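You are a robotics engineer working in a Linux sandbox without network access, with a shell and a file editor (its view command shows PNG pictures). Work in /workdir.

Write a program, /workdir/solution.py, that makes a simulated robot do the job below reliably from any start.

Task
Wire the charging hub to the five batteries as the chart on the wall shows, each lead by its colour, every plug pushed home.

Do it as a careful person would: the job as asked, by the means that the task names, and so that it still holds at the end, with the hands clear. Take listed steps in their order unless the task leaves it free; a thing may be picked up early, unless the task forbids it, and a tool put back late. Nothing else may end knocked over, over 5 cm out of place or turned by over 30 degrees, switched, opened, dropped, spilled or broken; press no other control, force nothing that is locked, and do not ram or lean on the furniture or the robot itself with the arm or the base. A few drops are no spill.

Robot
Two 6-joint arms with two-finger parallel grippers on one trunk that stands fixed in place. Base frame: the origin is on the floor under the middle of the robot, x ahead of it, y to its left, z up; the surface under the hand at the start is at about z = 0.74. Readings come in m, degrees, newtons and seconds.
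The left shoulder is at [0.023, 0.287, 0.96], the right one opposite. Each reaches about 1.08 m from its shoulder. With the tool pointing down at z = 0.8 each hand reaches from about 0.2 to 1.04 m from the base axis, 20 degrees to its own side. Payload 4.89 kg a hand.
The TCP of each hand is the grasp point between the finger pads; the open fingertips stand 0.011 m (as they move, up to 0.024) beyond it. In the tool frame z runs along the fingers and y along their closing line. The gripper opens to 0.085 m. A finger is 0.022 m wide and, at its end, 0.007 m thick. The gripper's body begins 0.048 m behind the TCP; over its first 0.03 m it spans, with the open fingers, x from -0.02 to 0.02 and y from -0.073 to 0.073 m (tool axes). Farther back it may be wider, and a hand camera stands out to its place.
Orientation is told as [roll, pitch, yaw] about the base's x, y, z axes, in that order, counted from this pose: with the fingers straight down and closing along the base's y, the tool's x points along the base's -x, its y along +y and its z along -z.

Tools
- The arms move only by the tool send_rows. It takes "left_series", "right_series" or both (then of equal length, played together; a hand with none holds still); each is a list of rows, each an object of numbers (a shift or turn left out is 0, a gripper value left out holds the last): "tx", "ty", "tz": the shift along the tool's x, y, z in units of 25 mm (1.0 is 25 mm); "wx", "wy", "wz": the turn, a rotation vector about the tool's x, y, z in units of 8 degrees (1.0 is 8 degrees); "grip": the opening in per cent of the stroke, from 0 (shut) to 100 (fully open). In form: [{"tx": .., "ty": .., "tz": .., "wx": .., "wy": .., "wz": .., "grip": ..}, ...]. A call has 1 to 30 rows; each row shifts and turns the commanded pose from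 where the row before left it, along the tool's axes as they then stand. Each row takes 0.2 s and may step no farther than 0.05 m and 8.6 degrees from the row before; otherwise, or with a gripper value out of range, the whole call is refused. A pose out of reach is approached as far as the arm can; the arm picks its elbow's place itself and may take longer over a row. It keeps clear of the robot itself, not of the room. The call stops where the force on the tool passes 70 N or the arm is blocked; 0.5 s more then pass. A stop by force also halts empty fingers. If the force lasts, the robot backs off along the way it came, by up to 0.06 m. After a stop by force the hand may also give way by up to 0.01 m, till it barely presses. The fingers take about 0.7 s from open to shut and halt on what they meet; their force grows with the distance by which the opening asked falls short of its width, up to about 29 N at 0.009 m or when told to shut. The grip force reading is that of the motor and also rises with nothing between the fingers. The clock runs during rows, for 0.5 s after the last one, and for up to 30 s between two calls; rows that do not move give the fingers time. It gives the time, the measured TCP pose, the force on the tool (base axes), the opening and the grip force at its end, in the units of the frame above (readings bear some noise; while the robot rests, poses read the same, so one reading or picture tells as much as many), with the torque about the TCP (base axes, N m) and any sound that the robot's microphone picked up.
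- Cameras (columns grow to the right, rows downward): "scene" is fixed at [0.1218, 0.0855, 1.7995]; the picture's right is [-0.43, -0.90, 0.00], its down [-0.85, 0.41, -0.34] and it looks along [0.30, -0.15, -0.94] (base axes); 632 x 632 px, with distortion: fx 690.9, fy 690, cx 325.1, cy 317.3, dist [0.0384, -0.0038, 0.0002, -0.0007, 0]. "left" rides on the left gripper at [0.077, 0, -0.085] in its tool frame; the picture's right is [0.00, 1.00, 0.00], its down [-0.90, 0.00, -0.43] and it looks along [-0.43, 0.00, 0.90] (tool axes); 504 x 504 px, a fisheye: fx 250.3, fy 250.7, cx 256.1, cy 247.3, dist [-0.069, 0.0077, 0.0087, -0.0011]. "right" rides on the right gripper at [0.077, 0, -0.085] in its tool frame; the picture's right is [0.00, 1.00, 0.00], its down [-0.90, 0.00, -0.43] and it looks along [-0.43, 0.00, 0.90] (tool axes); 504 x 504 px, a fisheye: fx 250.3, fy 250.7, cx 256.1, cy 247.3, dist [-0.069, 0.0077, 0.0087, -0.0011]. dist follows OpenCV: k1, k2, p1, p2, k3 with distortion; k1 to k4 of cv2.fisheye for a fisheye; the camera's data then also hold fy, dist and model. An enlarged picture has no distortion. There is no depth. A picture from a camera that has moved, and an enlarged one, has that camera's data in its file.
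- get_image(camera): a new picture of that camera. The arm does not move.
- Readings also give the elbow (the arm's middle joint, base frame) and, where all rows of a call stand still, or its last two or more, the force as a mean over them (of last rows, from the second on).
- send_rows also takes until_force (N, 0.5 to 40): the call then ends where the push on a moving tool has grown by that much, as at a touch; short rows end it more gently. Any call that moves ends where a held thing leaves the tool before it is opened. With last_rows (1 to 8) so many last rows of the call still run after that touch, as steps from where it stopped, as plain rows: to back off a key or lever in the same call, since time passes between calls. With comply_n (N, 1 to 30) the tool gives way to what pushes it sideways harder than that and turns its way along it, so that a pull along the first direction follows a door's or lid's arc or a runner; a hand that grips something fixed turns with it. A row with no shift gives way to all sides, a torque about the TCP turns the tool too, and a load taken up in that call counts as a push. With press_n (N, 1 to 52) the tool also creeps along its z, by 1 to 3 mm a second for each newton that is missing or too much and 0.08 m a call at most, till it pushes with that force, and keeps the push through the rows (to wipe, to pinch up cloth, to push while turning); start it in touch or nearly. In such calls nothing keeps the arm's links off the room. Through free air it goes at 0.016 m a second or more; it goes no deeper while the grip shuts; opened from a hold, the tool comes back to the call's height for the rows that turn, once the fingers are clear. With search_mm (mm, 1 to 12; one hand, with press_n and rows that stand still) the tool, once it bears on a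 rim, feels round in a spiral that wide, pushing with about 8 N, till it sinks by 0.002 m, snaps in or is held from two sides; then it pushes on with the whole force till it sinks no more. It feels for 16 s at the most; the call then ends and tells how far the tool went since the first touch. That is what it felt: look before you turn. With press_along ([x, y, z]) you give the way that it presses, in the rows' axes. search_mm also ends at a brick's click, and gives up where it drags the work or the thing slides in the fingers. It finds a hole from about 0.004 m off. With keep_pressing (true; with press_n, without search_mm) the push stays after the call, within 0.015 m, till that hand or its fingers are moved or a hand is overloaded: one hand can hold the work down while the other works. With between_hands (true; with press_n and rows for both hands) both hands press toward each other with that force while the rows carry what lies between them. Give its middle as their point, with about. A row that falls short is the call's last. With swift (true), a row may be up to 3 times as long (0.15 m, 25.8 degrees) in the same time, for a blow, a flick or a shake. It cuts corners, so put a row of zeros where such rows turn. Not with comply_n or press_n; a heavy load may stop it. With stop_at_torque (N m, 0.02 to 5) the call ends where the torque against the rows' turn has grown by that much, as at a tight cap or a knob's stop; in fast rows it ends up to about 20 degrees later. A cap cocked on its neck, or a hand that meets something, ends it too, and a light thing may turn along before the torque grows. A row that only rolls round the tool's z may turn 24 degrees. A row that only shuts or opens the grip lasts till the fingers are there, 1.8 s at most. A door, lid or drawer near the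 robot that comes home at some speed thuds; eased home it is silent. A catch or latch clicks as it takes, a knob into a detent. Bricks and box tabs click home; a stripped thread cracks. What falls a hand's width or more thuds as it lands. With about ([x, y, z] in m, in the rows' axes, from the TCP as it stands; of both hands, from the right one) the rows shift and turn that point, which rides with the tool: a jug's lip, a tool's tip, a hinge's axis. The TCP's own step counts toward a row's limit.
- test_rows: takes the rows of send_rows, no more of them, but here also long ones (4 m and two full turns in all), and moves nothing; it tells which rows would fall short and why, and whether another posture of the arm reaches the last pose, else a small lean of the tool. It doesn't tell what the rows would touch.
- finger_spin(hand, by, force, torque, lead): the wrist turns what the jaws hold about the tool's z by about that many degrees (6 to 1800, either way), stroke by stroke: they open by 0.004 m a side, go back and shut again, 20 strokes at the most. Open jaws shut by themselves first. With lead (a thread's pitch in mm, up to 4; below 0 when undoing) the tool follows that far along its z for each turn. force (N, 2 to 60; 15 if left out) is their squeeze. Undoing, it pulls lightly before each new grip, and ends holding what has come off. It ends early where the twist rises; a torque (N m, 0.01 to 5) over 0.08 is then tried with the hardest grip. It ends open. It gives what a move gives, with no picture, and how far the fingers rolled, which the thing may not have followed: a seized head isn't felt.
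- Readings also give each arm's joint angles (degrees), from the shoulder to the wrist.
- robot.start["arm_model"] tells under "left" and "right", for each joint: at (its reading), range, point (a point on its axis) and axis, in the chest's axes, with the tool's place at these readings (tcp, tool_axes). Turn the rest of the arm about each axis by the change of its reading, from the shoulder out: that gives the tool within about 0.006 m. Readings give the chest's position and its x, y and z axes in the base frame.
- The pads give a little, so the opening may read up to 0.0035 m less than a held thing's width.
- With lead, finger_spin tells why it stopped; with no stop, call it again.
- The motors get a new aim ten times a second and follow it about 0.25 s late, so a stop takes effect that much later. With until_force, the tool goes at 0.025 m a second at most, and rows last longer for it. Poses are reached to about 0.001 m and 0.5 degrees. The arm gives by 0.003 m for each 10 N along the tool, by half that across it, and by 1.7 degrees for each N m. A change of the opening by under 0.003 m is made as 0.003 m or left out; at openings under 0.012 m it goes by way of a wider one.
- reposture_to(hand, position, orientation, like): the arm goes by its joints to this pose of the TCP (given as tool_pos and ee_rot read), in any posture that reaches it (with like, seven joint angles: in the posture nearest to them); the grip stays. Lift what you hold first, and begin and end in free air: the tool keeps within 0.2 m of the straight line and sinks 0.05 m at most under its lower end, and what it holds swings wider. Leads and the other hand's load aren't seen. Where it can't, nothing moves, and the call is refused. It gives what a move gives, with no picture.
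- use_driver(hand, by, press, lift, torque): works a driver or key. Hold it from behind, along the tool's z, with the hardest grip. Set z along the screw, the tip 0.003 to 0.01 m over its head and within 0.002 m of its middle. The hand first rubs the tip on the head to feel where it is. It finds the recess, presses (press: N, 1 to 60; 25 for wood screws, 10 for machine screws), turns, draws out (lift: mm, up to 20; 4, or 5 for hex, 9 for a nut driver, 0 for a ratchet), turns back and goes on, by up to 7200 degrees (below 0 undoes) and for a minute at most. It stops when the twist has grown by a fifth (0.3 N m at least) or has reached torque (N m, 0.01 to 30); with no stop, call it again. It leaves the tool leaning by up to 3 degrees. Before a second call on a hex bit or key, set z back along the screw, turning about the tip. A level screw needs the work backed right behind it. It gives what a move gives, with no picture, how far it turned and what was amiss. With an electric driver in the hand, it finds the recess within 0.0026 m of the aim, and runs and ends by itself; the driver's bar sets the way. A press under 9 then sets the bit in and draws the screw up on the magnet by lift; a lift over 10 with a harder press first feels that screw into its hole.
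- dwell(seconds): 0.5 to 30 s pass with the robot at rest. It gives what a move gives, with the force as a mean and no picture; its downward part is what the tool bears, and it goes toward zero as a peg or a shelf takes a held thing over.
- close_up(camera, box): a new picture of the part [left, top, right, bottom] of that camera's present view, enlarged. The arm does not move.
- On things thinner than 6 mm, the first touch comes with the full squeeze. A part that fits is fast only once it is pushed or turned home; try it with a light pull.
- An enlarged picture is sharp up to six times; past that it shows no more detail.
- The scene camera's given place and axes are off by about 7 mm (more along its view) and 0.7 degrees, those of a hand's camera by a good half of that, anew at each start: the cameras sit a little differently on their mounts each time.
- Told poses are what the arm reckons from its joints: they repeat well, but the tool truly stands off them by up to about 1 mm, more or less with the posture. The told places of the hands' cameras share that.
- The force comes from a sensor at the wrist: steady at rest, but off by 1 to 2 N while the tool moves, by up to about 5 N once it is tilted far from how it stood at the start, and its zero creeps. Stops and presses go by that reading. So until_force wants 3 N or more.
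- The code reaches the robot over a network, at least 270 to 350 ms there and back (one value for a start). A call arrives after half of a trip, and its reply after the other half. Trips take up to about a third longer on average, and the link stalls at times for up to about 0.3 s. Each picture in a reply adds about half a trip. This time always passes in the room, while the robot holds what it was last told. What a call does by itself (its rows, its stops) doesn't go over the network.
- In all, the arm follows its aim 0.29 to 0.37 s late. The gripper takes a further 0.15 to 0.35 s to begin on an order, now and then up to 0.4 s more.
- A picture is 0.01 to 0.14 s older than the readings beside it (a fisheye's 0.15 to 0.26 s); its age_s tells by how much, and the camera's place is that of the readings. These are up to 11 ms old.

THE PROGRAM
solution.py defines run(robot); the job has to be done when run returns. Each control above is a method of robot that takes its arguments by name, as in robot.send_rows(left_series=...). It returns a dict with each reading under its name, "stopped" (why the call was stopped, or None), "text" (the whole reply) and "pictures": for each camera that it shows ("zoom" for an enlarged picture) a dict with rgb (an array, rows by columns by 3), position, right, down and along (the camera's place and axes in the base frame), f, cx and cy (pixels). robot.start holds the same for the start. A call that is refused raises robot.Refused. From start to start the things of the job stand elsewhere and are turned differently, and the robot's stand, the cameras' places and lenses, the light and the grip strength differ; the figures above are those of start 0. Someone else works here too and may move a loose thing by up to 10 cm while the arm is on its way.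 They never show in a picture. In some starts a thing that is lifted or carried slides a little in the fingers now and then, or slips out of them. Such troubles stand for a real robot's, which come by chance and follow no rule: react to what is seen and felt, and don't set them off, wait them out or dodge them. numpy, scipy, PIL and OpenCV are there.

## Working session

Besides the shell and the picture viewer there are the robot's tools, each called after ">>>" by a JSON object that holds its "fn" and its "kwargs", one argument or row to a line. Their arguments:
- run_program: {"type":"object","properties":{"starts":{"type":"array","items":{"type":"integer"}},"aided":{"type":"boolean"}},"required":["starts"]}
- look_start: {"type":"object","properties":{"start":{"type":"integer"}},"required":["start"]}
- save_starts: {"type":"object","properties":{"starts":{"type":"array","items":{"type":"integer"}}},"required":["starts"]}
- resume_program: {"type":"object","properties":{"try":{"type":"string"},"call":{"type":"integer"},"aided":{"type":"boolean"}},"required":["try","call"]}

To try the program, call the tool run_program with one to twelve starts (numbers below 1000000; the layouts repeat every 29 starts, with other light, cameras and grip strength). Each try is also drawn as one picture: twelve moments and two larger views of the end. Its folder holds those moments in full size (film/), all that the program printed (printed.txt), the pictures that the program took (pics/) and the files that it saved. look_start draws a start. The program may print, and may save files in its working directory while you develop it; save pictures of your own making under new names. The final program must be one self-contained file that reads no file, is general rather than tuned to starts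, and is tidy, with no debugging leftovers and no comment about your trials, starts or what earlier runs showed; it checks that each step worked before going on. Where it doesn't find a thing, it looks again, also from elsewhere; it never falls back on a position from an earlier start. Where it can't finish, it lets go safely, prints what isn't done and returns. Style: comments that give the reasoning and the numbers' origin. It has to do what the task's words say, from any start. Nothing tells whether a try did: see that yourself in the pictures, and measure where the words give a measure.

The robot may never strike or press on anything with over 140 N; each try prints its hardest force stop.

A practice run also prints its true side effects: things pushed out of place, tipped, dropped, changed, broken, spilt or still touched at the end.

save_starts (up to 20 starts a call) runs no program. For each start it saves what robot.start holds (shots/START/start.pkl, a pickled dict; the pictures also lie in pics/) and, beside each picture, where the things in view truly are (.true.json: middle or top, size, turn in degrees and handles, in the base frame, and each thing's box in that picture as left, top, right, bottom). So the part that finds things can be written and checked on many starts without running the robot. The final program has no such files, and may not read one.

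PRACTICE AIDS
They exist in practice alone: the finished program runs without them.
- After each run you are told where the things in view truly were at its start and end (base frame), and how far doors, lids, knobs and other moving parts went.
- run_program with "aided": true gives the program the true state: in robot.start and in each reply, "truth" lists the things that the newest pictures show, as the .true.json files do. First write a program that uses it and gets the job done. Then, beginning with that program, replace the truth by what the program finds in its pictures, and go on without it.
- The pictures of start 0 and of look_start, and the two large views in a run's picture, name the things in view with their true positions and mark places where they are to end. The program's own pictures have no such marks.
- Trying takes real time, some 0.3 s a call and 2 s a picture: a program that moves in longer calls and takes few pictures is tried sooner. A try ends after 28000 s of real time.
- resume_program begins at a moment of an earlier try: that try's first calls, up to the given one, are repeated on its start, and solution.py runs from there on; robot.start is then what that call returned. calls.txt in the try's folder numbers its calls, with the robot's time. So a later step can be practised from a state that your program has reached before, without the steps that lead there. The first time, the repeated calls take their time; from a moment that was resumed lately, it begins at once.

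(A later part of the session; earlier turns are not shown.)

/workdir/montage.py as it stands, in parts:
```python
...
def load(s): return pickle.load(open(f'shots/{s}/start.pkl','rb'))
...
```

```bash
cd /workdir; mkdir -p dev; cat > dev/explib.py <<'E'
import numpy as np, cv2, pickle, time
from scipy.spatial.transform import Rotation as Rot
np.set_printoptions(precision=4,suppress=True,linewidth=200)
R0=np.diag([-1.,1,-1])
def rpy(r,p,y): return Rot.from_euler('xyz',[r,p,y],degrees=True).as_matrix()@R0
class X:
    def __init__(s,robot):
        s.r=robot; s.last=robot.start; s.n=0
    def pose(s,h):
        return np.array(s.last[h+'_tool_pos']), rpy(*s.last[h+'_ee_rot'])
    def rows(s,p0,Ra,p1,Rb,step=0.04,ang=7.5,grip=None,n=None):
        rv=Rot.from_matrix(Ra.T@Rb).as_rotvec()
        if n is None: n=max(1,int(np.ceil(max(np.linalg.norm(p1-p0)/step,np.degrees(np.linalg.norm(rv))/ang))))
        out=[];R=Ra
        for i in range(n):
            t=R.T@(p1-p0)/n/0.025; w=np.degrees(rv)/n/8
            row=dict(tx=t[0],ty=t[1],tz=t[2],wx=w[0],wy=w[1],wz=w[2])
            row={k:float(v) for k,v in row.items()}
            if grip is not None: row['grip']=float(grip)
            out.append(row); R=R@Rot.from_rotvec(rv/n).as_matrix()
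        return out
    def go(s,h,p,R=None,grip=None,step=0.04,n=None,**kw):
        p0,Ra=s.pose(h)
        if R is None: R=Ra
        rows=s.rows(p0,Ra,np.array(p,float),R,grip=grip,step=step,n=n)
        for i in range(0,len(rows),30):
            t0=time.time()
            s.last=s.r.send_rows(**{h+'_series':rows[i:i+30]},**kw)
        s.show(h,f'go {np.array(p)} real {time.time()-t0:.1f}')
        return s.last
    def show(s,h,tag=''):
        L=s.last
        print(tag,'t',L['t'],L[h+'_tool_pos'],L[h+'_ee_rot'],'F',L[h+'_contact_force'],'M',L[h+'_moment'],'w',L[h+'_gripper_width'],L[h+'_grip_force'],L['stopped'],list(L.get('pictures',{})))
    def save(s,name,pic):
        pickle.dump(dict(pic=pic,state={k:v for k,v in s.last.items() if k not in('pictures',)}),open(name+'.pkl','wb'))
        cv2.imwrite(name+'.png',pic['rgb'][...,::-1])
    def img(s,cam,name):
        r=s.r.get_image(camera=cam); s.save(name,r['pictures'][cam]); return r['pictures'][cam]
    def zoom(s,cam,box,name):
        r=s.r.close_up(camera=cam,box=[int(b) for b in box]); p=r['pictures']['zoom']; s.save(name,p); return p
def proj(c,P):
    P=np.atleast_2d(P)-c['position']
    q=np.stack([P@c['right'],P@c['down'],P@c['along']],-1)
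    x=q[:,:2]/q[:,2:]; r=np.linalg.norm(x,axis=1); m=c.get('model'); d=c.get('dist')
    if m=='fisheye':
        rr=np.linalg.norm(q[:,:2],axis=1); th=np.arctan2(rr,q[:,2])
        td=th*(1+d[0]*th**2+d[1]*th**4+d[2]*th**6+d[3]*th**8); x=q[:,:2]*(td/np.maximum(rr,1e-12))[:,None]
    elif m=='radial':
        r2=r*r; k=1+d[0]*r2+d[1]*r2**2+d[4]*r2**3; a,b=x[:,0],x[:,1]
        x=np.stack([a*k+2*d[2]*a*b+d[3]*(r2+2*a*a), b*k+d[2]*(r2+2*b*b)+2*d[3]*a*b],-1)
    return x*[c['f'],c.get('fy',c['f'])]+[c['cx'],c['cy']]
E
cat > dev/e1.py <<'E'
def run(robot):
    x=X(robot)
    print(robot.start.get('truth'))
    r=x.go('left',[0.40,0.15,0.90],rpy(0,0,0))
    print(r['text']); print(r.keys())
    for c,p in r['pictures'].items(): x.save('a_'+c,p)
    r=robot.get_image(camera='left'); print(r['text'], r.keys())
    c=r['pictures']['left']
    u=proj(c,[0.415,0.191,0.744])[0]
    t0=time.time()
    r=robot.close_up(camera='left',box=[int(u[0]-42),int(u[1]-42),int(u[0]+42),int(u[1]+42)]); print(r['text'],time.time()-t0)
    print({k:(v if k!='rgb' else v.shape) for k,v in r['pictures']['zoom'].items()})
    x.save('z_yw',r['pictures']['zoom'])
    x.go('left',[0.40,0.13,0.85],rpy(0,-25,0))
    c=x.img('left','b_left')
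    u=proj(c,[0.50,0.13,0.77])[0]
    x.zoom('left',[u[0]-130,u[1]-80,u[0]+130,u[1]+80],'z_hub')
    x.zoom('left',[u[0]-42,u[1]-42,u[0]+42,u[1]+42],'z_hub6')
    x.go('right',[0.40,-0.2,0.85],rpy(0,-25,0))
    c=x.img('right','b_right')
    u=proj(c,[0.50,-0.2,0.78])[0]
    x.zoom('right',[u[0]-150,u[1]-90,u[0]+150,u[1]+90],'z_bat')
    x.zoom('right',[u[0]-42,u[1]-42,u[0]+42,u[1]+42],'z_bat6')
    x.img('scene','b_scene')
    # look at the wide plug's mouth
    x.go('left',[0.384,0.33,0.86],rpy(0,0,-90))
    x.go('left',[0.384,0.34,0.80],rpy(0,-25,-90))
    c=x.img('left','c_left')
    u=proj(c,[0.384,0.32,0.744])[0]
    x.zoom('left',[u[0]-42,u[1]-42,u[0]+42,u[1]+42],'z_rw')
    u=proj(c,[0.415,0.2,0.744])[0]
    x.zoom('left',[u[0]-42,u[1]-42,u[0]+42,u[1]+42],'z_yw2')
E
cat dev/explib.py dev/e1.py > solution.py
```

```text
(no output)
```

>>> {"fn": "run_program", "kwargs": {
  "starts": [0],
  "aided": true
}}

```text
start 0: the program ran to its end; ended at 17 s after 17 calls; force stops 0; side effects: none; picture: runs/003_start0/film.png
truly, at the start (base frame, m): red lead middle [0.41, 0.037, 0.742]; red wide plug middle [0.384, 0.31, 0.744], turned 6.0 degrees; red small plug middle [0.437, -0.235, 0.744], turned -174.0 degrees; blue lead middle [0.302, -0.145, 0.742]; blue wide plug middle [0.299, 0.129, 0.744], turned 0.0 degrees; blue small plug middle [0.302, -0.417, 0.744], turned -180.0 degrees; yellow lead middle [0.429, -0.079, 0.743]; yellow wide plug middle [0.415, 0.191, 0.744], turned 8.0 degrees; yellow small plug middle [0.426, -0.35, 0.744], turned -179.0 degrees; green lead middle [0.373, -0.151, 0.742]; green wide plug middle [0.346, 0.122, 0.744], turned 6.0 degrees; green small plug middle [0.401, -0.422, 0.744], turned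 -174.0 degrees; orange lead middle [0.312, 0.085, 0.743]; orange wide plug middle [0.326, 0.359, 0.744], turned -3.0 degrees; orange small plug middle [0.266, -0.181, 0.745], turned 157.0 degrees
truly, at the end (base frame, m): red lead middle [0.41, 0.037, 0.742]; red wide plug middle [0.384, 0.31, 0.744], turned 6.0 degrees; red small plug middle [0.437, -0.235, 0.744], turned -174.0 degrees; blue lead middle [0.302, -0.145, 0.742]; blue wide plug middle [0.299, 0.129, 0.744], turned 0.0 degrees; blue small plug middle [0.302, -0.417, 0.744], turned -180.0 degrees; yellow lead middle [0.429, -0.079, 0.743]; yellow wide plug middle [0.415, 0.191, 0.744], turned 8.0 degrees; yellow small plug middle [0.426, -0.35, 0.744], turned -179.0 degrees; green lead middle [0.373, -0.151, 0.742]; green wide plug middle [0.346, 0.122, 0.744], turned 6.0 degrees; green small plug middle [0.401, -0.422, 0.744], turned -174.0 degrees; orange lead middle [0.312, 0.085, 0.743]; orange wide plug middle [0.326, 0.359, 0.744], turned -3.0 degrees; orange small plug middle [0.266, -0.181, 0.745], turned 157.0 degrees
'yaw': -3.0, 'tilt': 90, 'foot_top_z': [0.74, 0.749]}, {'name': 'orange small plug', 'centre': [0.266, -0.181, 0.745], 'size': [0.013, 0.009, 0.046], 'yaw': 157.0, 'tilt': 90, 'foot_top_z': [0.74, 0.749]}]
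go [0.4  0.15 0.9 ] real 2.0 t 2.2 [0.3997, 0.1499, 0.8994] [0.0, -0.1, 0.0] F [0.0, 0.6, -0.2] M [-0.1, 0.0, 0.02] w 0.0853 0.0 None []
t: 2.2
left_tool_pos: [0.3997, 0.1499, 0.8994]
left_ee_rot: [0.0, -0.1, 0.0]
left_contact_force: [0.0, 0.6, -0.2]
left_moment: [-0.1, 0.0, 0.02]
left_gripper_width: 0.0853
left_grip_force: 0.0
left_joint angles: [20.5, 0.7, 0.0, 127.6, 128.5, 90.0, 20.6]
left_elbow: [0.0631, 0.4121, 1.3851]
right_tool_pos: [0.5108, -0.2304, 1.0405]
right_ee_rot: [0.0, 0.0, 0.0]
right_contact_force: [0.1, -0.1, -0.3]
right_moment: [0.01, 0.01, -0.01]
right_gripper_width: 0.0853
right_grip_force: 0.0
right_joint angles: [6.9, -1.1, 0.0, 106.2, 105.1, 90.0, 6.9]
right_elbow: [0.0509, -0.414, 1.3849]
left joints allow a turn about the tool's z of: [190.0, -150.0]
chest position: [-0.0001, 0.0002, 0.9599]
chest axes: [[1.0, 0.0, 0.0], [0.0, 1.0, 0.0], [0.0, 0.0, 1.0]]
dict_keys(['stopped', 'text', 't', 'left_tool_pos', 'left_ee_rot', 'left_contact_force', 'left_moment', 'left_gripper_width', 'left_grip_force', 'left_joint angles', 'left_elbow', 'right_tool_pos', 'right_ee_rot', 'right_contact_force', 'right_moment', 'right_gripper_width', 'right_grip_force', 'right_joint angles', 'right_elbow', "left joints allow a turn about the tool's z of", 'chest position', 'chest axes', 'truth', 'pictures'])
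taken dict_keys(['stopped', 'text', 'taken', 'truth', 'pictures'])
5.60 times; it has an f, cx and cy of its own 1.5555760860443115
{'position': array([0.323 , 0.1501, 0.9853]), 'right': array([-0.0002,  1.    , -0.0002]), 'down': array([0.9027, 0.0003, 0.4302]), 'along': array([ 0.4302, -0.0001, -0.9027]), 'f': 1402.9, 'cx': 17.7, 'cy': 375.1, 'age_s': 0.176, 'rgb': (504, 504, 3)}
go [0.4  0.13 0.85] real 2.0 t 4.9 [0.4007, 0.1295, 0.8505] [0.1, -25.0, 0.2] F [-1.0, 2.1, 0.4] M [-0.28, -0.08, -0.14] w 0.0853 0.1 None []
go [ 0.4  -0.2   0.85] real 1.5 t 8.5 [0.3998, -0.1999, 0.8505] [0.0, -25.0, -0.2] F [0.1, 1.3, 0.1] M [-0.21, 0.03, -0.02] w 0.0853 0.0 None []
go [0.384 0.33  0.86 ] real 2.5 t 14.1 [0.3846, 0.3297, 0.8597] [-0.2, -0.2, -90.1] F [0.2, -0.5, 0.4] M [0.06, 0.02, 0.0] w 0.0853 0.1 None []
go [0.384 0.34  0.8  ] real 1.4 t 15.8 [0.3844, 0.3406, 0.8004] [0.1, -25.0, -89.9] F [-0.8, -0.7, -0.2] M [0.08, -0.1, 0.08] w 0.0853 0.1 None []
```

```bash
cd /workdir; ls -R runs/003_start0 | head -80; cat runs/003_start0/calls.txt; cat > dev/mont.py <<'E'
import sys,cv2,numpy as np
out=sys.argv[1]; cols=int(sys.argv[2]); fs=sys.argv[3:]
ims=[cv2.imread(f) for f in fs]
S=504
def fit(i,f):
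    k=S/max(i.shape[:2]); i=cv2.resize(i,None,fx=k,fy=k,interpolation=cv2.INTER_AREA if k<1 else cv2.INTER_CUBIC)
    o=np.zeros((S,S,3),np.uint8); o[:i.shape[0],:i.shape[1]]=i[:S,:S]
    cv2.putText(o,f.split('/')[-1][:-4],(3,14),0,0.5,(0,255,255),1); return o
ims=[fit(i,f) for i,f in zip(ims,fs)]
while len(ims)%cols: ims.append(np.zeros_like(ims[0]))
cv2.imwrite(out,np.vstack([np.hstack(ims[i:i+cols]) for i in range(0,len(ims),cols)]))
E
cd runs/003_start0; python3 ../../dev/mont.py ../../v/a.png 3 $(find . -name 'z_*.png' | sort) $(find . -name 'b_left.png' -o -name c_left.png)
```

```text
runs/003_start0:
b_left.pkl
b_left.png
b_right.pkl
b_right.png
b_scene.pkl
b_scene.png
c_left.pkl
c_left.png
calls.txt
film
film.png
pics
printed.txt
solution.py
z_bat.pkl
z_bat.png
z_bat6.pkl
z_bat6.png
z_hub.pkl
z_hub.png
z_hub6.pkl
z_hub6.png
z_rw.pkl
z_rw.png
z_yw.pkl
z_yw.png
z_yw2.pkl
z_yw2.png

runs/003_start0/film:
00_0s.png
01_0s.png
02_5s.png
03_5s.png
04_5s.png
05_10s.png
06_10s.png
07_16s.png
08_16s.png
09_16s.png
10_17s.png
11_17s.png

runs/003_start0/pics:
000_left.json
000_left.png
000_right.json
000_right.png
000_scene.json
000_scene.png
002_left.json
002_left.png
003_zoom.json
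003_zoom.png
005_left.json
005_left.png
007_zoom.json
007_zoom.png
008_zoom.json
008_zoom.png
010_right.json
010_right.png
011_zoom.json
011_zoom.png
012_zoom.json
012_zoom.png
013_scene.json
013_scene.png
017_left.json
017_left.png
018_zoom.json
018_zoom.png
019_zoom.json
019_zoom.png
1 2.2 s send_rows
2 2.5 s get_image
3 3.0 s close_up
4 4.9 s send_rows
5 5.2 s get_image
6 5.7 s close_up
7 6.2 s close_up
8 8.5 s send_rows
9 8.8 s get_image
10 9.3 s close_up
11 9.8 s close_up
12 10.3 s get_image
13 14.1 s send_rows
14 15.8 s send_rows
15 16.1 s get_image
16 16.6 s close_up
17 17.1 s close_up
```

View /workdir/v/a.png

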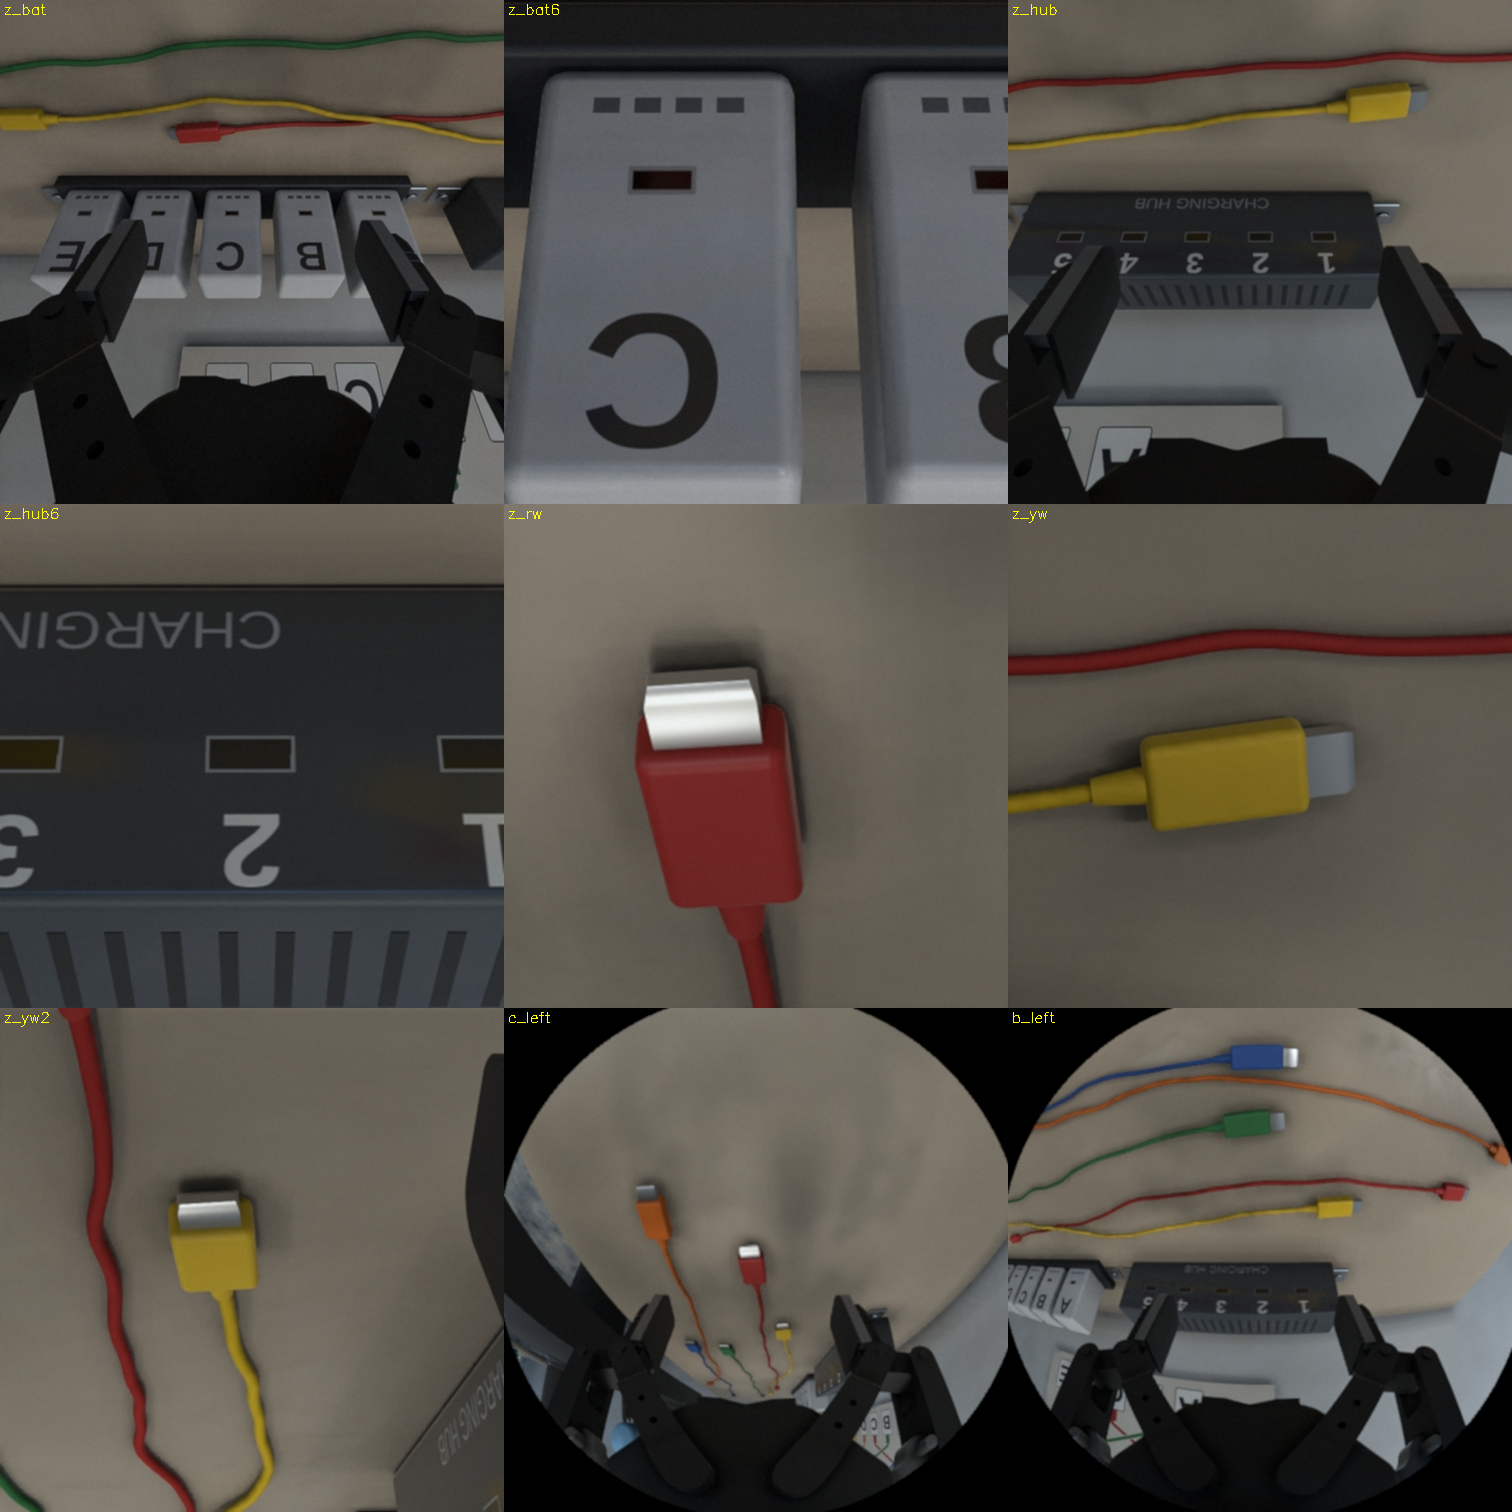

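```bash
cd /workdir; cat >> dev/explib.py <<'E'
def ray(c,uv):
    x=(np.atleast_2d(np.array(uv,float))-[c['cx'],c['cy']])/[c['f'],c.get('fy',c['f'])]
    m=c.get('model'); d=c.get('dist')
    if m=='fisheye':
        td=np.linalg.norm(x,axis=1); th=td.copy()
        for _ in range(10): th=td/(1+d[0]*th**2+d[1]*th**4+d[2]*th**6+d[3]*th**8)
        q=np.column_stack([x/np.maximum(td,1e-12)[:,None]*np.sin(th)[:,None],np.cos(th)])
    elif m=='radial':
        q=cv2.undistortPoints(x.reshape(-1,1,2),np.eye(3),np.array(d)).reshape(-1,2); q=np.column_stack([q,np.ones(len(q))])
    else: q=np.column_stack([x,np.ones(len(x))])
    v=q@np.array([c['right'],c['down'],c['along']]); return v/np.linalg.norm(v,axis=1)[:,None]
def hit(c,uv,n,d):
    v=ray(c,uv); n=np.array(n,float); t=(d-c['position']@n)/(v@n); return c['position']+v*t[:,None]
def ortho(c,o,ex,ey,w,h,res):
    # picture of the plane o+a*ex+b*ey, a in +-w/2 (columns), b in +-h/2 (rows)
    a=(np.arange(int(w/res))-(int(w/res)-1)/2)*res; b=(np.arange(int(h/res))-(int(h/res)-1)/2)*res
    P=np.array(o)+a[None,:,None]*np.array(ex)+b[:,None,None]*np.array(ey)
    uv=proj(c,P.reshape(-1,3)).reshape(len(b),len(a),2).astype(np.float32)
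    return cv2.remap(c['rgb'],uv[...,0],uv[...,1],cv2.INTER_CUBIC)
def ld(f): return pickle.load(open(f,'rb'))['pic']
E
cat > /tmp/m.py <<'E'
import sys; sys.path.insert(0,'/workdir/dev')
from explib import *
D='/workdir/runs/003_start0/'
c=ld(D+'z_hub.pkl'); print({k:v for k,v in c.items() if k!='rgb'})
print('hub bottom',hit(c,[[25,191],[360,191]],[0,0,1],0.74))
c6=ld(D+'z_hub6.pkl'); P=hit(c6,[[50,84],[450,84]],[0,0,1],0.74); print(P)
x=P[:,0].mean()
print('port',hit(c6,[[206,232],[295,232],[295,268],[206,268],[250,386],[250,397],[437,232]],[1,0,0],x))
print('ports',hit(c,[[62,237],[125,237],[189,237],[252,237],[315,237]],[1,0,0],x))
print('top back',hit(c,[[200,308]],[0,0,1],0.80))
c=ld(D+'z_bat.pkl'); P=hit(c,[[57,176],[408,176]],[0,0,1],0.74); print('rack',P)
c6=ld(D+'z_bat6.pkl')
for xx in [0.49,0.495,0.5,0.505]:
    print(xx,hit(c,[[85,213],[158,213],[232,213],[305,213],[379,213]],[1,0,0],xx)[:,1:].ravel())
    print(hit(c6,[[124,166],[192,166],[192,194],[124,194],[160,72],[160,470],[35,150],[294,150]],[1,0,0],xx)[:,1:].ravel())
c=ld(D+'z_yw.pkl'); im=ortho(c,[0.415,0.191,0.749],[0,-1,0],[-1,0,0],0.08,0.05,0.0001)
cv2.imwrite('/workdir/v/a.png',im[...,::-1])
# scene triangulation
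import json
S=pickle.load(open('/workdir/shots/0/start.pkl','rb'))['pictures']
im=ortho(S['scene'],[0.45,-0.05,0.74],[0,-1,0],[-1,0,0],1.2,0.6,0.001)
cv2.imwrite('/workdir/v/b.png',im[...,::-1])
E
python3 /tmp/m.py
```

```text
{'position': array([0.2953, 0.1296, 0.8951]), 'right': array([-0.0016,  1.    ,  0.0014]), 'down': array([ 0.6368, -0.    ,  0.7711]), 'along': array([ 0.7711,  0.0021, -0.6368]), 'f': 386.7, 'cx': 254.6, 'cy': 180.6, 'age_s': 0.198}
hub bottom [[ 0.4937 -0.0192  0.74  ]
 [ 0.4938  0.1988  0.74  ]]
[[0.4946 0.0933 0.74  ]
 [0.4947 0.164  0.74  ]]
port [[0.4947 0.1215 0.7706]
 [0.4947 0.136  0.7706]
 [0.4947 0.1359 0.7773]
 [0.4947 0.1217 0.7773]
 [0.4947 0.1288 0.7978]
 [0.4947 0.1288 0.7996]
 [0.4947 0.1592 0.7706]]
ports [[0.4947 0.0153 0.7741]
 [0.4947 0.0528 0.7741]
 [0.4947 0.091  0.7741]
 [0.4947 0.1285 0.7741]
 [0.4947 0.1661 0.7741]]
top back [[0.5389 0.0951 0.8   ]]
rack [[ 0.4886 -0.3603  0.74  ]
 [ 0.4899 -0.0727  0.74  ]]
0.49 [-0.3258  0.7744 -0.271   0.7746 -0.2156  0.7747 -0.161   0.7749 -0.1058  0.7751]
[-0.2213  0.7722 -0.2103  0.7722 -0.2102  0.7774 -0.221   0.7774 -0.2162  0.7535 -0.2134  0.8217 -0.236   0.7691 -0.1937  0.7692]
0.495 [-0.329   0.7713 -0.2728  0.7715 -0.216   0.7717 -0.16    0.7718 -0.1034  0.772 ]
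[-0.2218  0.769  -0.2106  0.7691 -0.2104  0.7744 -0.2215  0.7744 -0.2167  0.7499 -0.2138  0.8199 -0.2369  0.7659 -0.1936  0.766 ]
0.5 [-0.3323  0.7683 -0.2747  0.7684 -0.2164  0.7686 -0.159   0.7688 -0.101   0.7689]
[-0.2224  0.7659 -0.2108  0.7659 -0.2107  0.7714 -0.2221  0.7714 -0.2171  0.7462 -0.2141  0.818  -0.2378  0.7626 -0.1934  0.7628]
0.505 [-0.3355  0.7652 -0.2765  0.7654 -0.2168  0.7655 -0.158   0.7657 -0.0986  0.7659]
[-0.2229  0.7628 -0.2111  0.7628 -0.2109  0.7684 -0.2226  0.7684 -0.2175  0.7426 -0.2145  0.8161 -0.2388  0.7594 -0.1933  0.7596]
```

View /workdir/v/a.png

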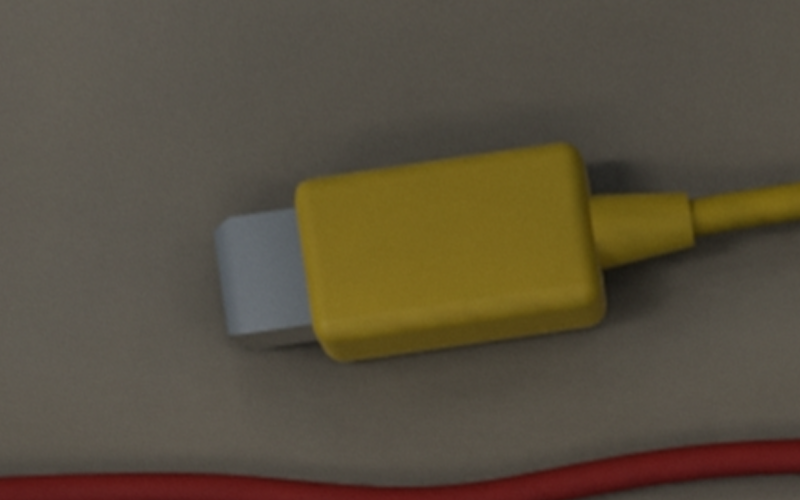

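View /workdir/v/b.png

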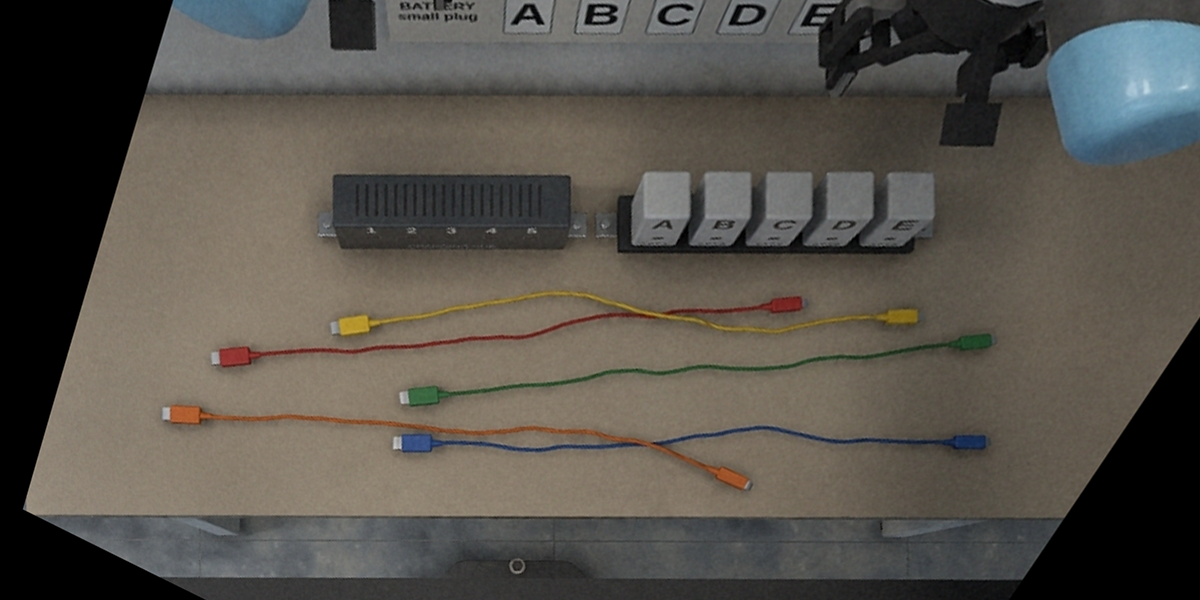

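```bash
cd /workdir; cat > /tmp/m.py <<'E'
import sys; sys.path.insert(0,'/workdir/dev')
from explib import *
ims=[]
for s in range(29):
    S=pickle.load(open(f'/workdir/shots/{s}/start.pkl','rb'))['pictures']
    a=ortho(S['left'],[0.46,0.22,0.74],[0,-1,0],[-1,0,0],0.6,0.6,0.0025)
    b=ortho(S['right'],[0.46,-0.30,0.74],[0,-1,0],[-1,0,0],0.6,0.6,0.0025)
    im=np.hstack([a,b]); im=cv2.convertScaleAbs(im,alpha=1.4); cv2.putText(im,str(s),(3,14),0,0.5,(255,255,0),1); ims.append(im)
while len(ims)%4: ims.append(ims[0]*0)
m=np.vstack([np.hstack(ims[i:i+4]) for i in range(0,len(ims),4)])
cv2.imwrite('/workdir/v/a.png',m[...,::-1])
E
python3 /tmp/m.py
```

```text
(no output)
```

View /workdir/v/a.png

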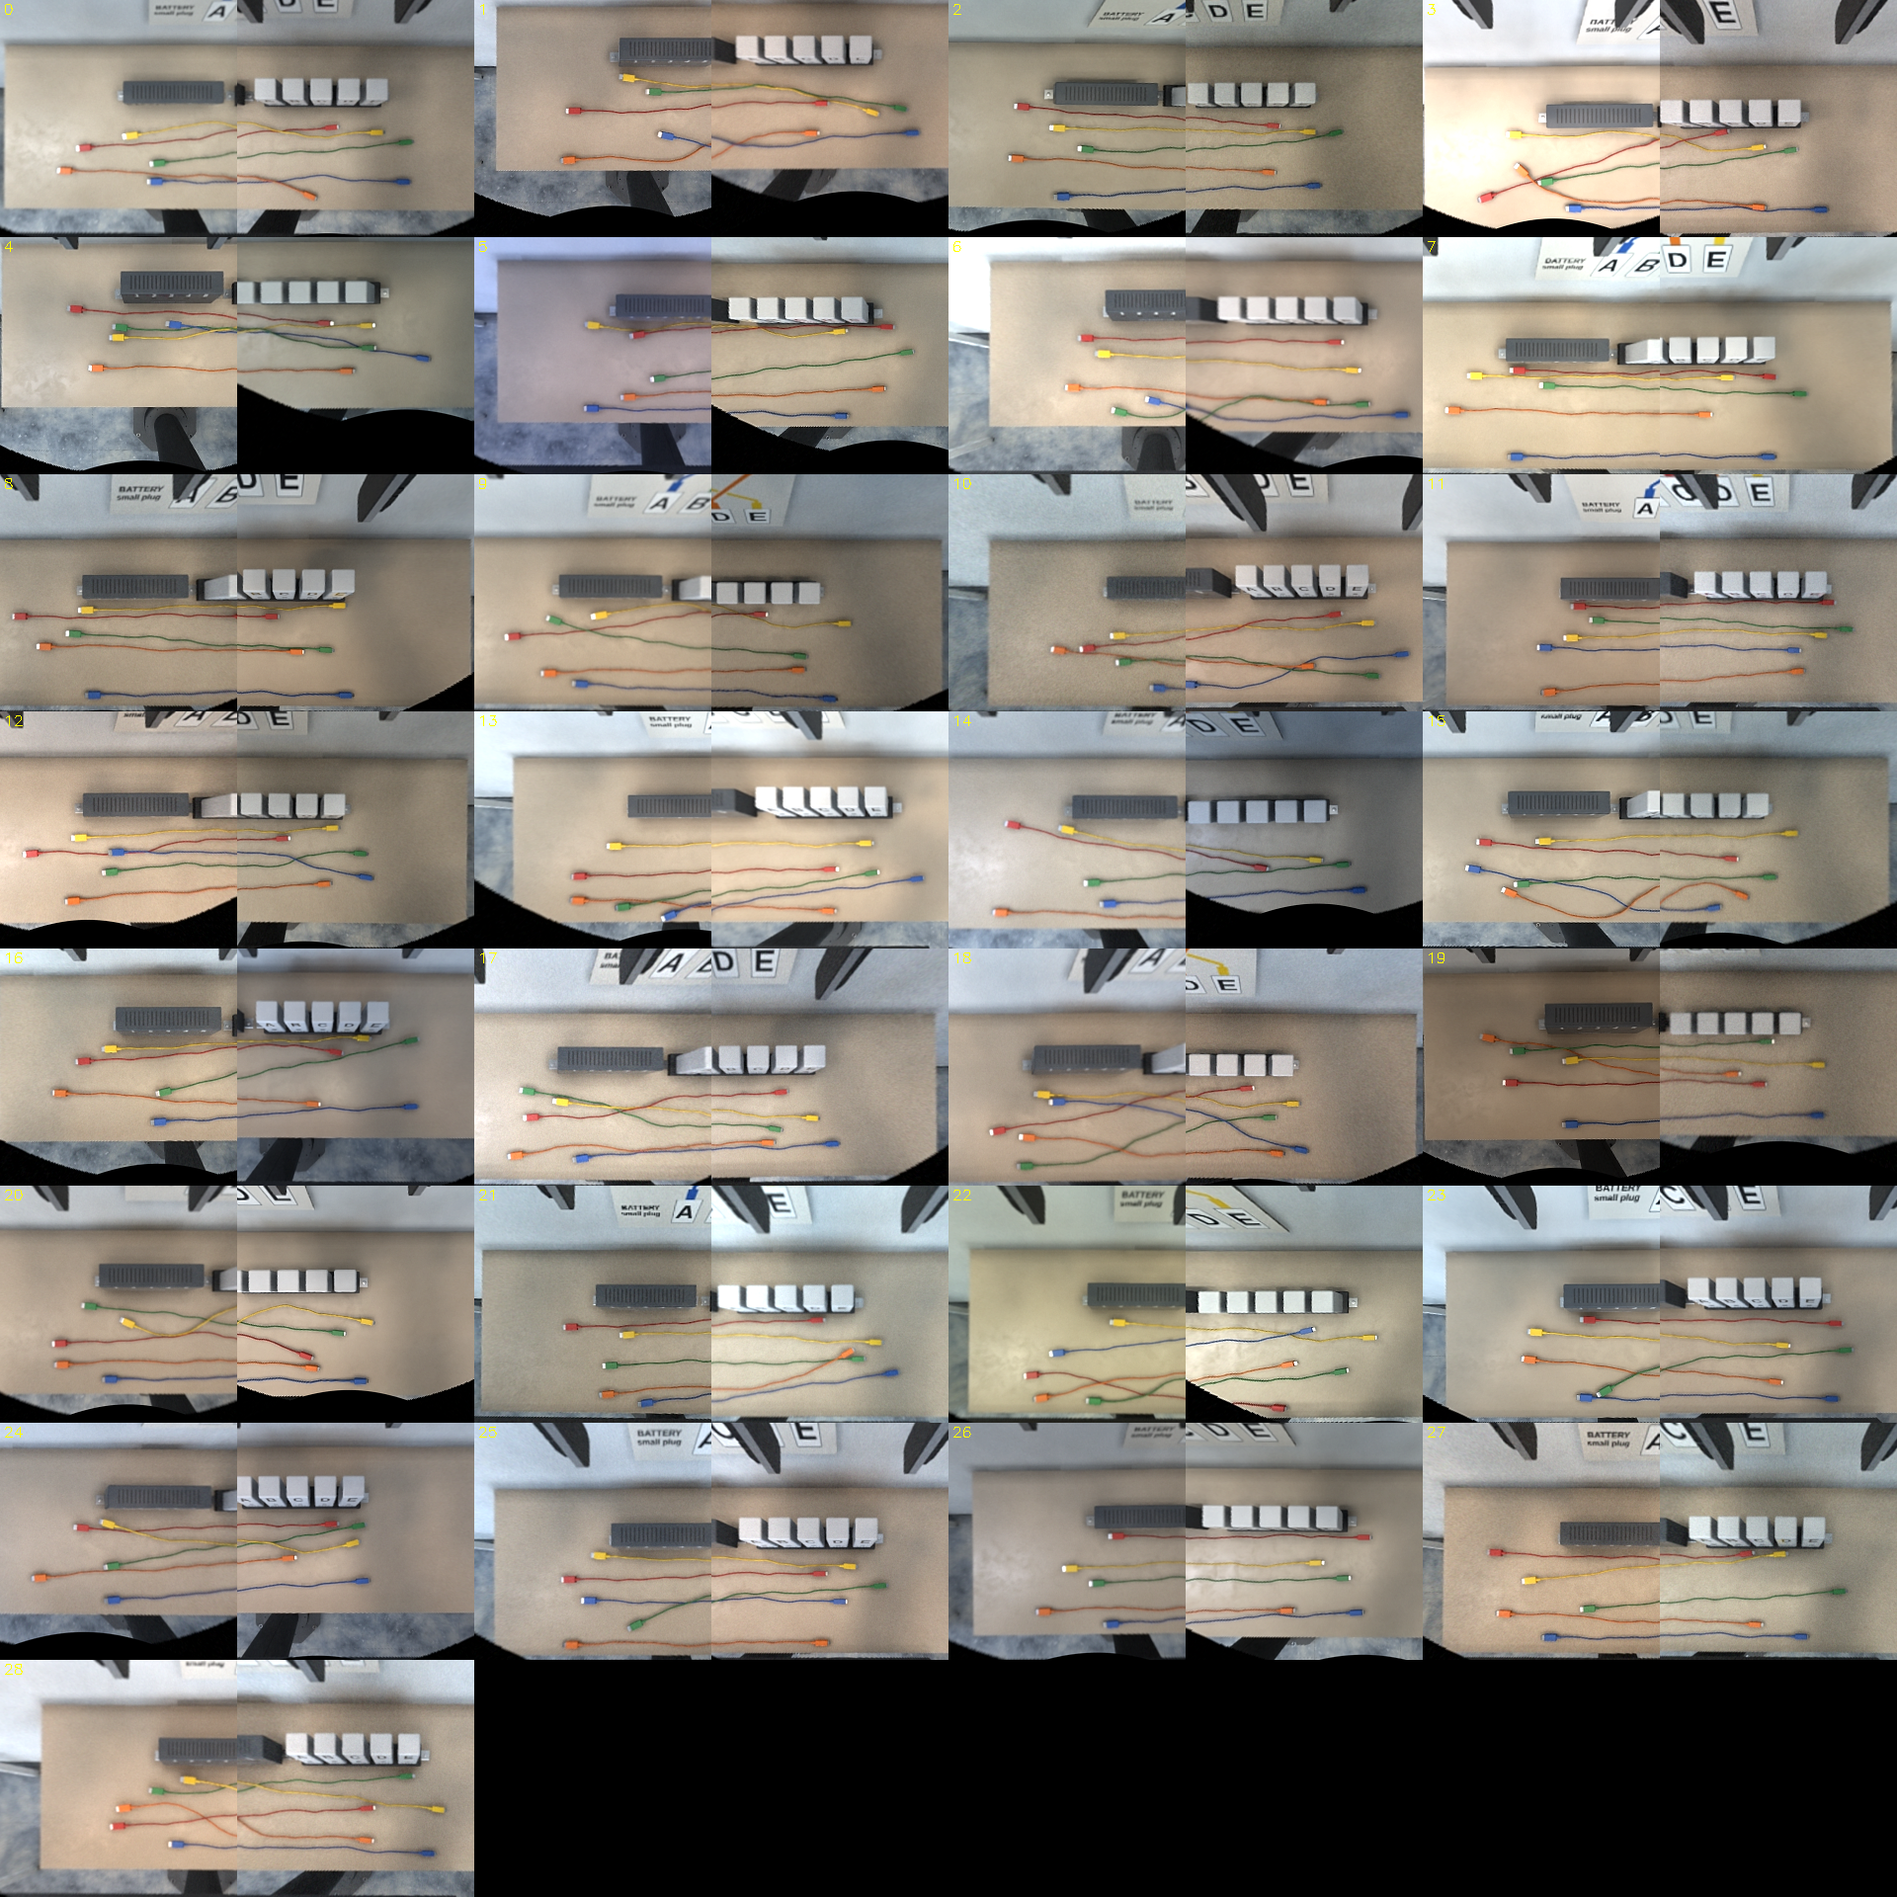

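```bash
cd /workdir; python3 - <<'E'
import pickle
for s in range(0,29,4):
    d=pickle.load(open(f'shots/{s}/start.pkl','rb'))['pictures']
    print(s,[(c,d[c]['f'],d[c]['fy'],d[c]['cx'],d[c]['cy'],list(map(float,d[c]['dist']))) for c in ('left','right')])
E
cat > dev/e2.py <<'E'
def zoomat(x,h,P,half,name):
    p,R=x.pose(h); c=dict(x.r.start['pictures'][h])
    c['position']=p+R@[0.077,0,-0.085]; c['right']=R@[0,1,0]; c['down']=R@[-0.9028,0,-0.43]; c['along']=R@[-0.43,0,0.9028]
    u=proj(c,P)[0]; u=np.clip(u,half,504-half)
    return x.zoom(h,[u[0]-half,u[1]-half,u[0]+half,u[1]+half],name)
def dw(x,h,t=0.5):
    x.last=x.r.dwell(seconds=t); x.show(h,'dwell')
def run(robot):
    x=X(robot)
    h='left'
    x.go(h,[0.40,0.30,0.90],rpy(0,0,0)); dw(x,h); dw(x,h,1)
    z=dict(tx=0.)
    for i in range(2):
        x.last=robot.send_rows(left_series=[z,z]); x.show(h,'zero')
    for d in (0.0003,0.0003,0.001,-0.001,-0.0005):
        x.last=robot.send_rows(left_series=[dict(tz=d/0.025)]); x.show(h,f'tz {d}'); dw(x,h)
    # fingers against the bare table
    x.go(h,[0.40,0.48,0.83],rpy(0,0,0)); dw(x,h)
    for g in (100,60,35,20,0):
        x.last=robot.send_rows(left_series=[dict(grip=g)]); x.show(h,f'grip {g}'); dw(x,h,1)
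        p,R=x.pose(h)
        if g>=60:
            w=x.last['left_gripper_width']/2
            zoomat(x,h,p+R@[0,w,0.005],42,f'f{g}a'); zoomat(x,h,p+R@[0,-w,0.005],42,f'f{g}b')
        else: zoomat(x,h,p+R@[0,0,0.01],50,f'f{g}')
        if g in(100,35,20,0):
            x.go(h,[0.40,0.48,0.772 if g<100 else 0.76],rpy(0,0,0))
            x.go(h,[0.40,0.48,0.745],rpy(0,0,0),step=0.002,until_force=4); dw(x,h)
            x.go(h,[0.40,0.48,0.83],rpy(0,0,0))
    x.last=robot.send_rows(left_series=[dict(grip=100)])
    for h,P in (('left',np.array([0.4947,0.091,0.774])),('right',np.array([0.495,-0.216,0.772]))):
        if h=='right': x.go('left',[0.35,0.40,0.95],rpy(0,0,0))
        for i,(d,o) in enumerate([((-0.06,0,0.05),(0,0,0)),((-0.06,0.05,0.05),(0,0,0)),((-0.06,-0.05,0.05),(0,0,0)),((-0.12,0,0.03),(0,0,0)),((-0.06,0,0.10),(0,0,0)),
                ((-0.07,0,0.04),(0,-25,0)),((-0.07,-0.04,0.07),(0,0,40)),((-0.07,0.04,0.07),(0,0,-40)),((-0.07,0.0,0.07),(20,0,0)),((-0.07,0.0,0.07),(-20,0,0))]):
            x.go(h,P+d,rpy(*o)); dw(x,h)
            zoomat(x,h,P,90,f'{h}{i}')
            if i==0: zoomat(x,h,P,42,f'{h}{i}z'); x.img(h,f'{h}{i}f')
E
cat dev/explib.py dev/e2.py > solution.py
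```

```text
0 [('left', 250.3, 250.7, 256.1, 247.3, [-0.069, 0.0077, 0.0087, -0.0011]), ('right', 250.3, 250.7, 256.1, 247.3, [-0.069, 0.0077, 0.0087, -0.0011])]
4 [('left', 250.3, 250.7, 256.1, 247.3, [-0.069, 0.0077, 0.0087, -0.0011]), ('right', 250.3, 250.7, 256.1, 247.3, [-0.069, 0.0077, 0.0087, -0.0011])]
8 [('left', 250.3, 250.7, 256.1, 247.3, [-0.069, 0.0077, 0.0087, -0.0011]), ('right', 250.3, 250.7, 256.1, 247.3, [-0.069, 0.0077, 0.0087, -0.0011])]
12 [('left', 250.3, 250.7, 256.1, 247.3, [-0.069, 0.0077, 0.0087, -0.0011]), ('right', 250.3, 250.7, 256.1, 247.3, [-0.069, 0.0077, 0.0087, -0.0011])]
16 [('left', 250.3, 250.7, 256.1, 247.3, [-0.069, 0.0077, 0.0087, -0.0011]), ('right', 250.3, 250.7, 256.1, 247.3, [-0.069, 0.0077, 0.0087, -0.0011])]
20 [('left', 250.3, 250.7, 256.1, 247.3, [-0.069, 0.0077, 0.0087, -0.0011]), ('right', 250.3, 250.7, 256.1, 247.3, [-0.069, 0.0077, 0.0087, -0.0011])]
24 [('left', 250.3, 250.7, 256.1, 247.3, [-0.069, 0.0077, 0.0087, -0.0011]), ('right', 250.3, 250.7, 256.1, 247.3, [-0.069, 0.0077, 0.0087, -0.0011])]
28 [('left', 250.3, 250.7, 256.1, 247.3, [-0.069, 0.0077, 0.0087, -0.0011]), ('right', 250.3, 250.7, 256.1, 247.3, [-0.069, 0.0077, 0.0087, -0.0011])]
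```

>>> {"fn": "run_program", "kwargs": {
  "starts": [0]
}}

```text
start 0: the program ran to its end; ended at 152 s after 116 calls; force stops 0; side effects: none; picture: runs/004_start0/film.png
truly, at the start (base frame, m): red lead middle [0.41, 0.037, 0.742]; red wide plug middle [0.384, 0.31, 0.744], turned 6.0 degrees; red small plug middle [0.437, -0.235, 0.744], turned -174.0 degrees; blue lead middle [0.302, -0.145, 0.742]; blue wide plug middle [0.299, 0.129, 0.744], turned 0.0 degrees; blue small plug middle [0.302, -0.417, 0.744], turned -180.0 degrees; yellow lead middle [0.429, -0.079, 0.743]; yellow wide plug middle [0.415, 0.191, 0.744], turned 8.0 degrees; yellow small plug middle [0.426, -0.35, 0.744], turned -179.0 degrees; green lead middle [0.373, -0.151, 0.742]; green wide plug middle [0.346, 0.122, 0.744], turned 6.0 degrees; green small plug middle [0.401, -0.422, 0.744], turned -174.0 degrees; orange lead middle [0.312, 0.085, 0.743]; orange wide plug middle [0.326, 0.359, 0.744], turned -3.0 degrees; orange small plug middle [0.266, -0.181, 0.745], turned 157.0 degrees
truly, at the end (base frame, m): red lead middle [0.41, 0.037, 0.742]; red wide plug middle [0.384, 0.31, 0.744], turned 6.0 degrees; red small plug middle [0.437, -0.235, 0.744], turned -174.0 degrees; blue lead middle [0.302, -0.145, 0.742]; blue wide plug middle [0.299, 0.129, 0.744], turned 0.0 degrees; blue small plug middle [0.302, -0.417, 0.744], turned -180.0 degrees; yellow lead middle [0.429, -0.079, 0.743]; yellow wide plug middle [0.415, 0.191, 0.744], turned 8.0 degrees; yellow small plug middle [0.426, -0.35, 0.744], turned -179.0 degrees; green lead middle [0.373, -0.151, 0.742]; green wide plug middle [0.346, 0.122, 0.744], turned 6.0 degrees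; green small plug middle [0.401, -0.422, 0.744], turned -174.0 degrees; orange lead middle [0.312, 0.085, 0.743]; orange wide plug middle [0.326, 0.359, 0.744], turned -3.0 degrees; orange small plug middle [0.266, -0.181, 0.745], turned 157.0 degrees
, 0.8222] [0.0, 0.0, 0.0] F [0.0, -0.2, -0.1] M [0.02, 0.0, 0.02] w 0.0853 0.1 None []
go [ 0.435 -0.166  0.822] real 0.9 t 119.4 [0.4347, -0.1658, 0.8224] [-0.2, 0.0, 0.0] F [0.1, 0.7, -0.9] M [-0.1, 0.0, 0.01] w 0.0853 0.0 None []
dwell t 120.7 [0.4349, -0.1661, 0.8225] [0.0, 0.0, 0.0] F [0.2, 0.6, -0.9] M [-0.08, 0.02, 0.01] w 0.0853 0.0 None []
go [ 0.435 -0.266  0.822] real 1.1 t 122.7 [0.4347, -0.2662, 0.8217] [0.2, 0.0, 0.0] F [0.3, 0.4, -0.8] M [-0.07, 0.05, 0.01] w 0.0853 0.1 None []
dwell t 124.1 [0.4347, -0.2659, 0.8216] [0.0, 0.0, 0.0] F [0.5, 0.3, -0.6] M [-0.06, 0.08, 0.01] w 0.0853 0.0 None []
go [ 0.375 -0.216  0.802] real 1.0 t 126.1 [0.3749, -0.2158, 0.8019] [-0.1, -0.1, 0.0] F [0.2, 0.3, -0.1] M [-0.04, 0.0, 0.0] w 0.0853 0.1 None []
dwell t 127.4 [0.3751, -0.216, 0.8019] [0.0, 0.0, 0.0] F [0.1, 0.4, -0.1] M [-0.05, -0.01, 0.0] w 0.0853 0.0 None []
go [ 0.435 -0.216  0.872] real 1.1 t 129.4 [0.4355, -0.2161, 0.872] [0.0, 0.1, 0.0] F [0.1, 0.4, 0.2] M [-0.07, 0.01, -0.01] w 0.0853 0.1 None []
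dwell t 130.7 [0.4353, -0.2162, 0.8722] [0.0, 0.0, 0.0] F [0.1, 0.1, 0.5] M [-0.03, 0.02, 0.0] w 0.0853 0.1 None []
go [ 0.425 -0.216  0.812] real 1.3 t 132.9 [0.4248, -0.2157, 0.8127] [0.0, -25.1, -0.1] F [-0.3, 0.3, 0.3] M [-0.07, -0.03, 0.04] w 0.0853 0.0 None []
dwell t 134.2 [0.4247, -0.2158, 0.8123] [0.0, -25.0, -0.1] F [-0.1, 0.2, 0.1] M [-0.07, -0.02, 0.04] w 0.0853 0.1 None []
go [ 0.425 -0.256  0.842] real 1.6 t 137.0 [0.4255, -0.2558, 0.8416] [0.0, -0.2, 40.1] F [-0.6, 0.2, -0.4] M [-0.03, -0.08, 0.0] w 0.0853 0.0 None []
dwell t 138.3 [0.4254, -0.2558, 0.8416] [-0.1, -0.2, 40.0] F [-0.4, 0.3, -0.5] M [-0.05, -0.06, 0.0] w 0.0853 0.0 None []
go [ 0.425 -0.176  0.842] real 2.0 t 142.0 [0.4244, -0.1758, 0.8417] [0.0, -0.1, -39.8] F [-0.5, 0.1, 0.3] M [-0.02, -0.08, 0.01] w 0.0853 0.1 None []
dwell t 143.3 [0.4244, -0.1761, 0.8417] [0.1, 0.0, -39.7] F [-0.5, 0.1, 0.2] M [-0.02, -0.09, 0.0] w 0.0853 0.0 None []
go [ 0.425 -0.216  0.842] real 1.4 t 145.9 [0.4247, -0.2161, 0.842] [20.1, 0.1, -0.2] F [0.7, -0.4, -0.9] M [0.1, 0.11, -0.01] w 0.0853 0.1 None []
dwell t 147.2 [0.4248, -0.2161, 0.842] [19.9, 0.2, -0.3] F [0.4, -0.3, -0.8] M [0.09, 0.07, -0.01] w 0.0853 0.1 None []
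go [ 0.425 -0.216  0.842] real 1.4 t 149.8 [0.4251, -0.216, 0.8429] [-19.9, -0.1, 0.2] F [-0.9, 1.1, -0.1] M [-0.18, -0.14, 0.08] w 0.0853 0.0 None []
dwell t 151.1 [0.4251, -0.2159, 0.8428] [-19.8, -0.1, 0.3] F [-1.2, 0.8, -0.1] M [-0.15, -0.18, 0.09] w 0.0853 0.1 None []
```

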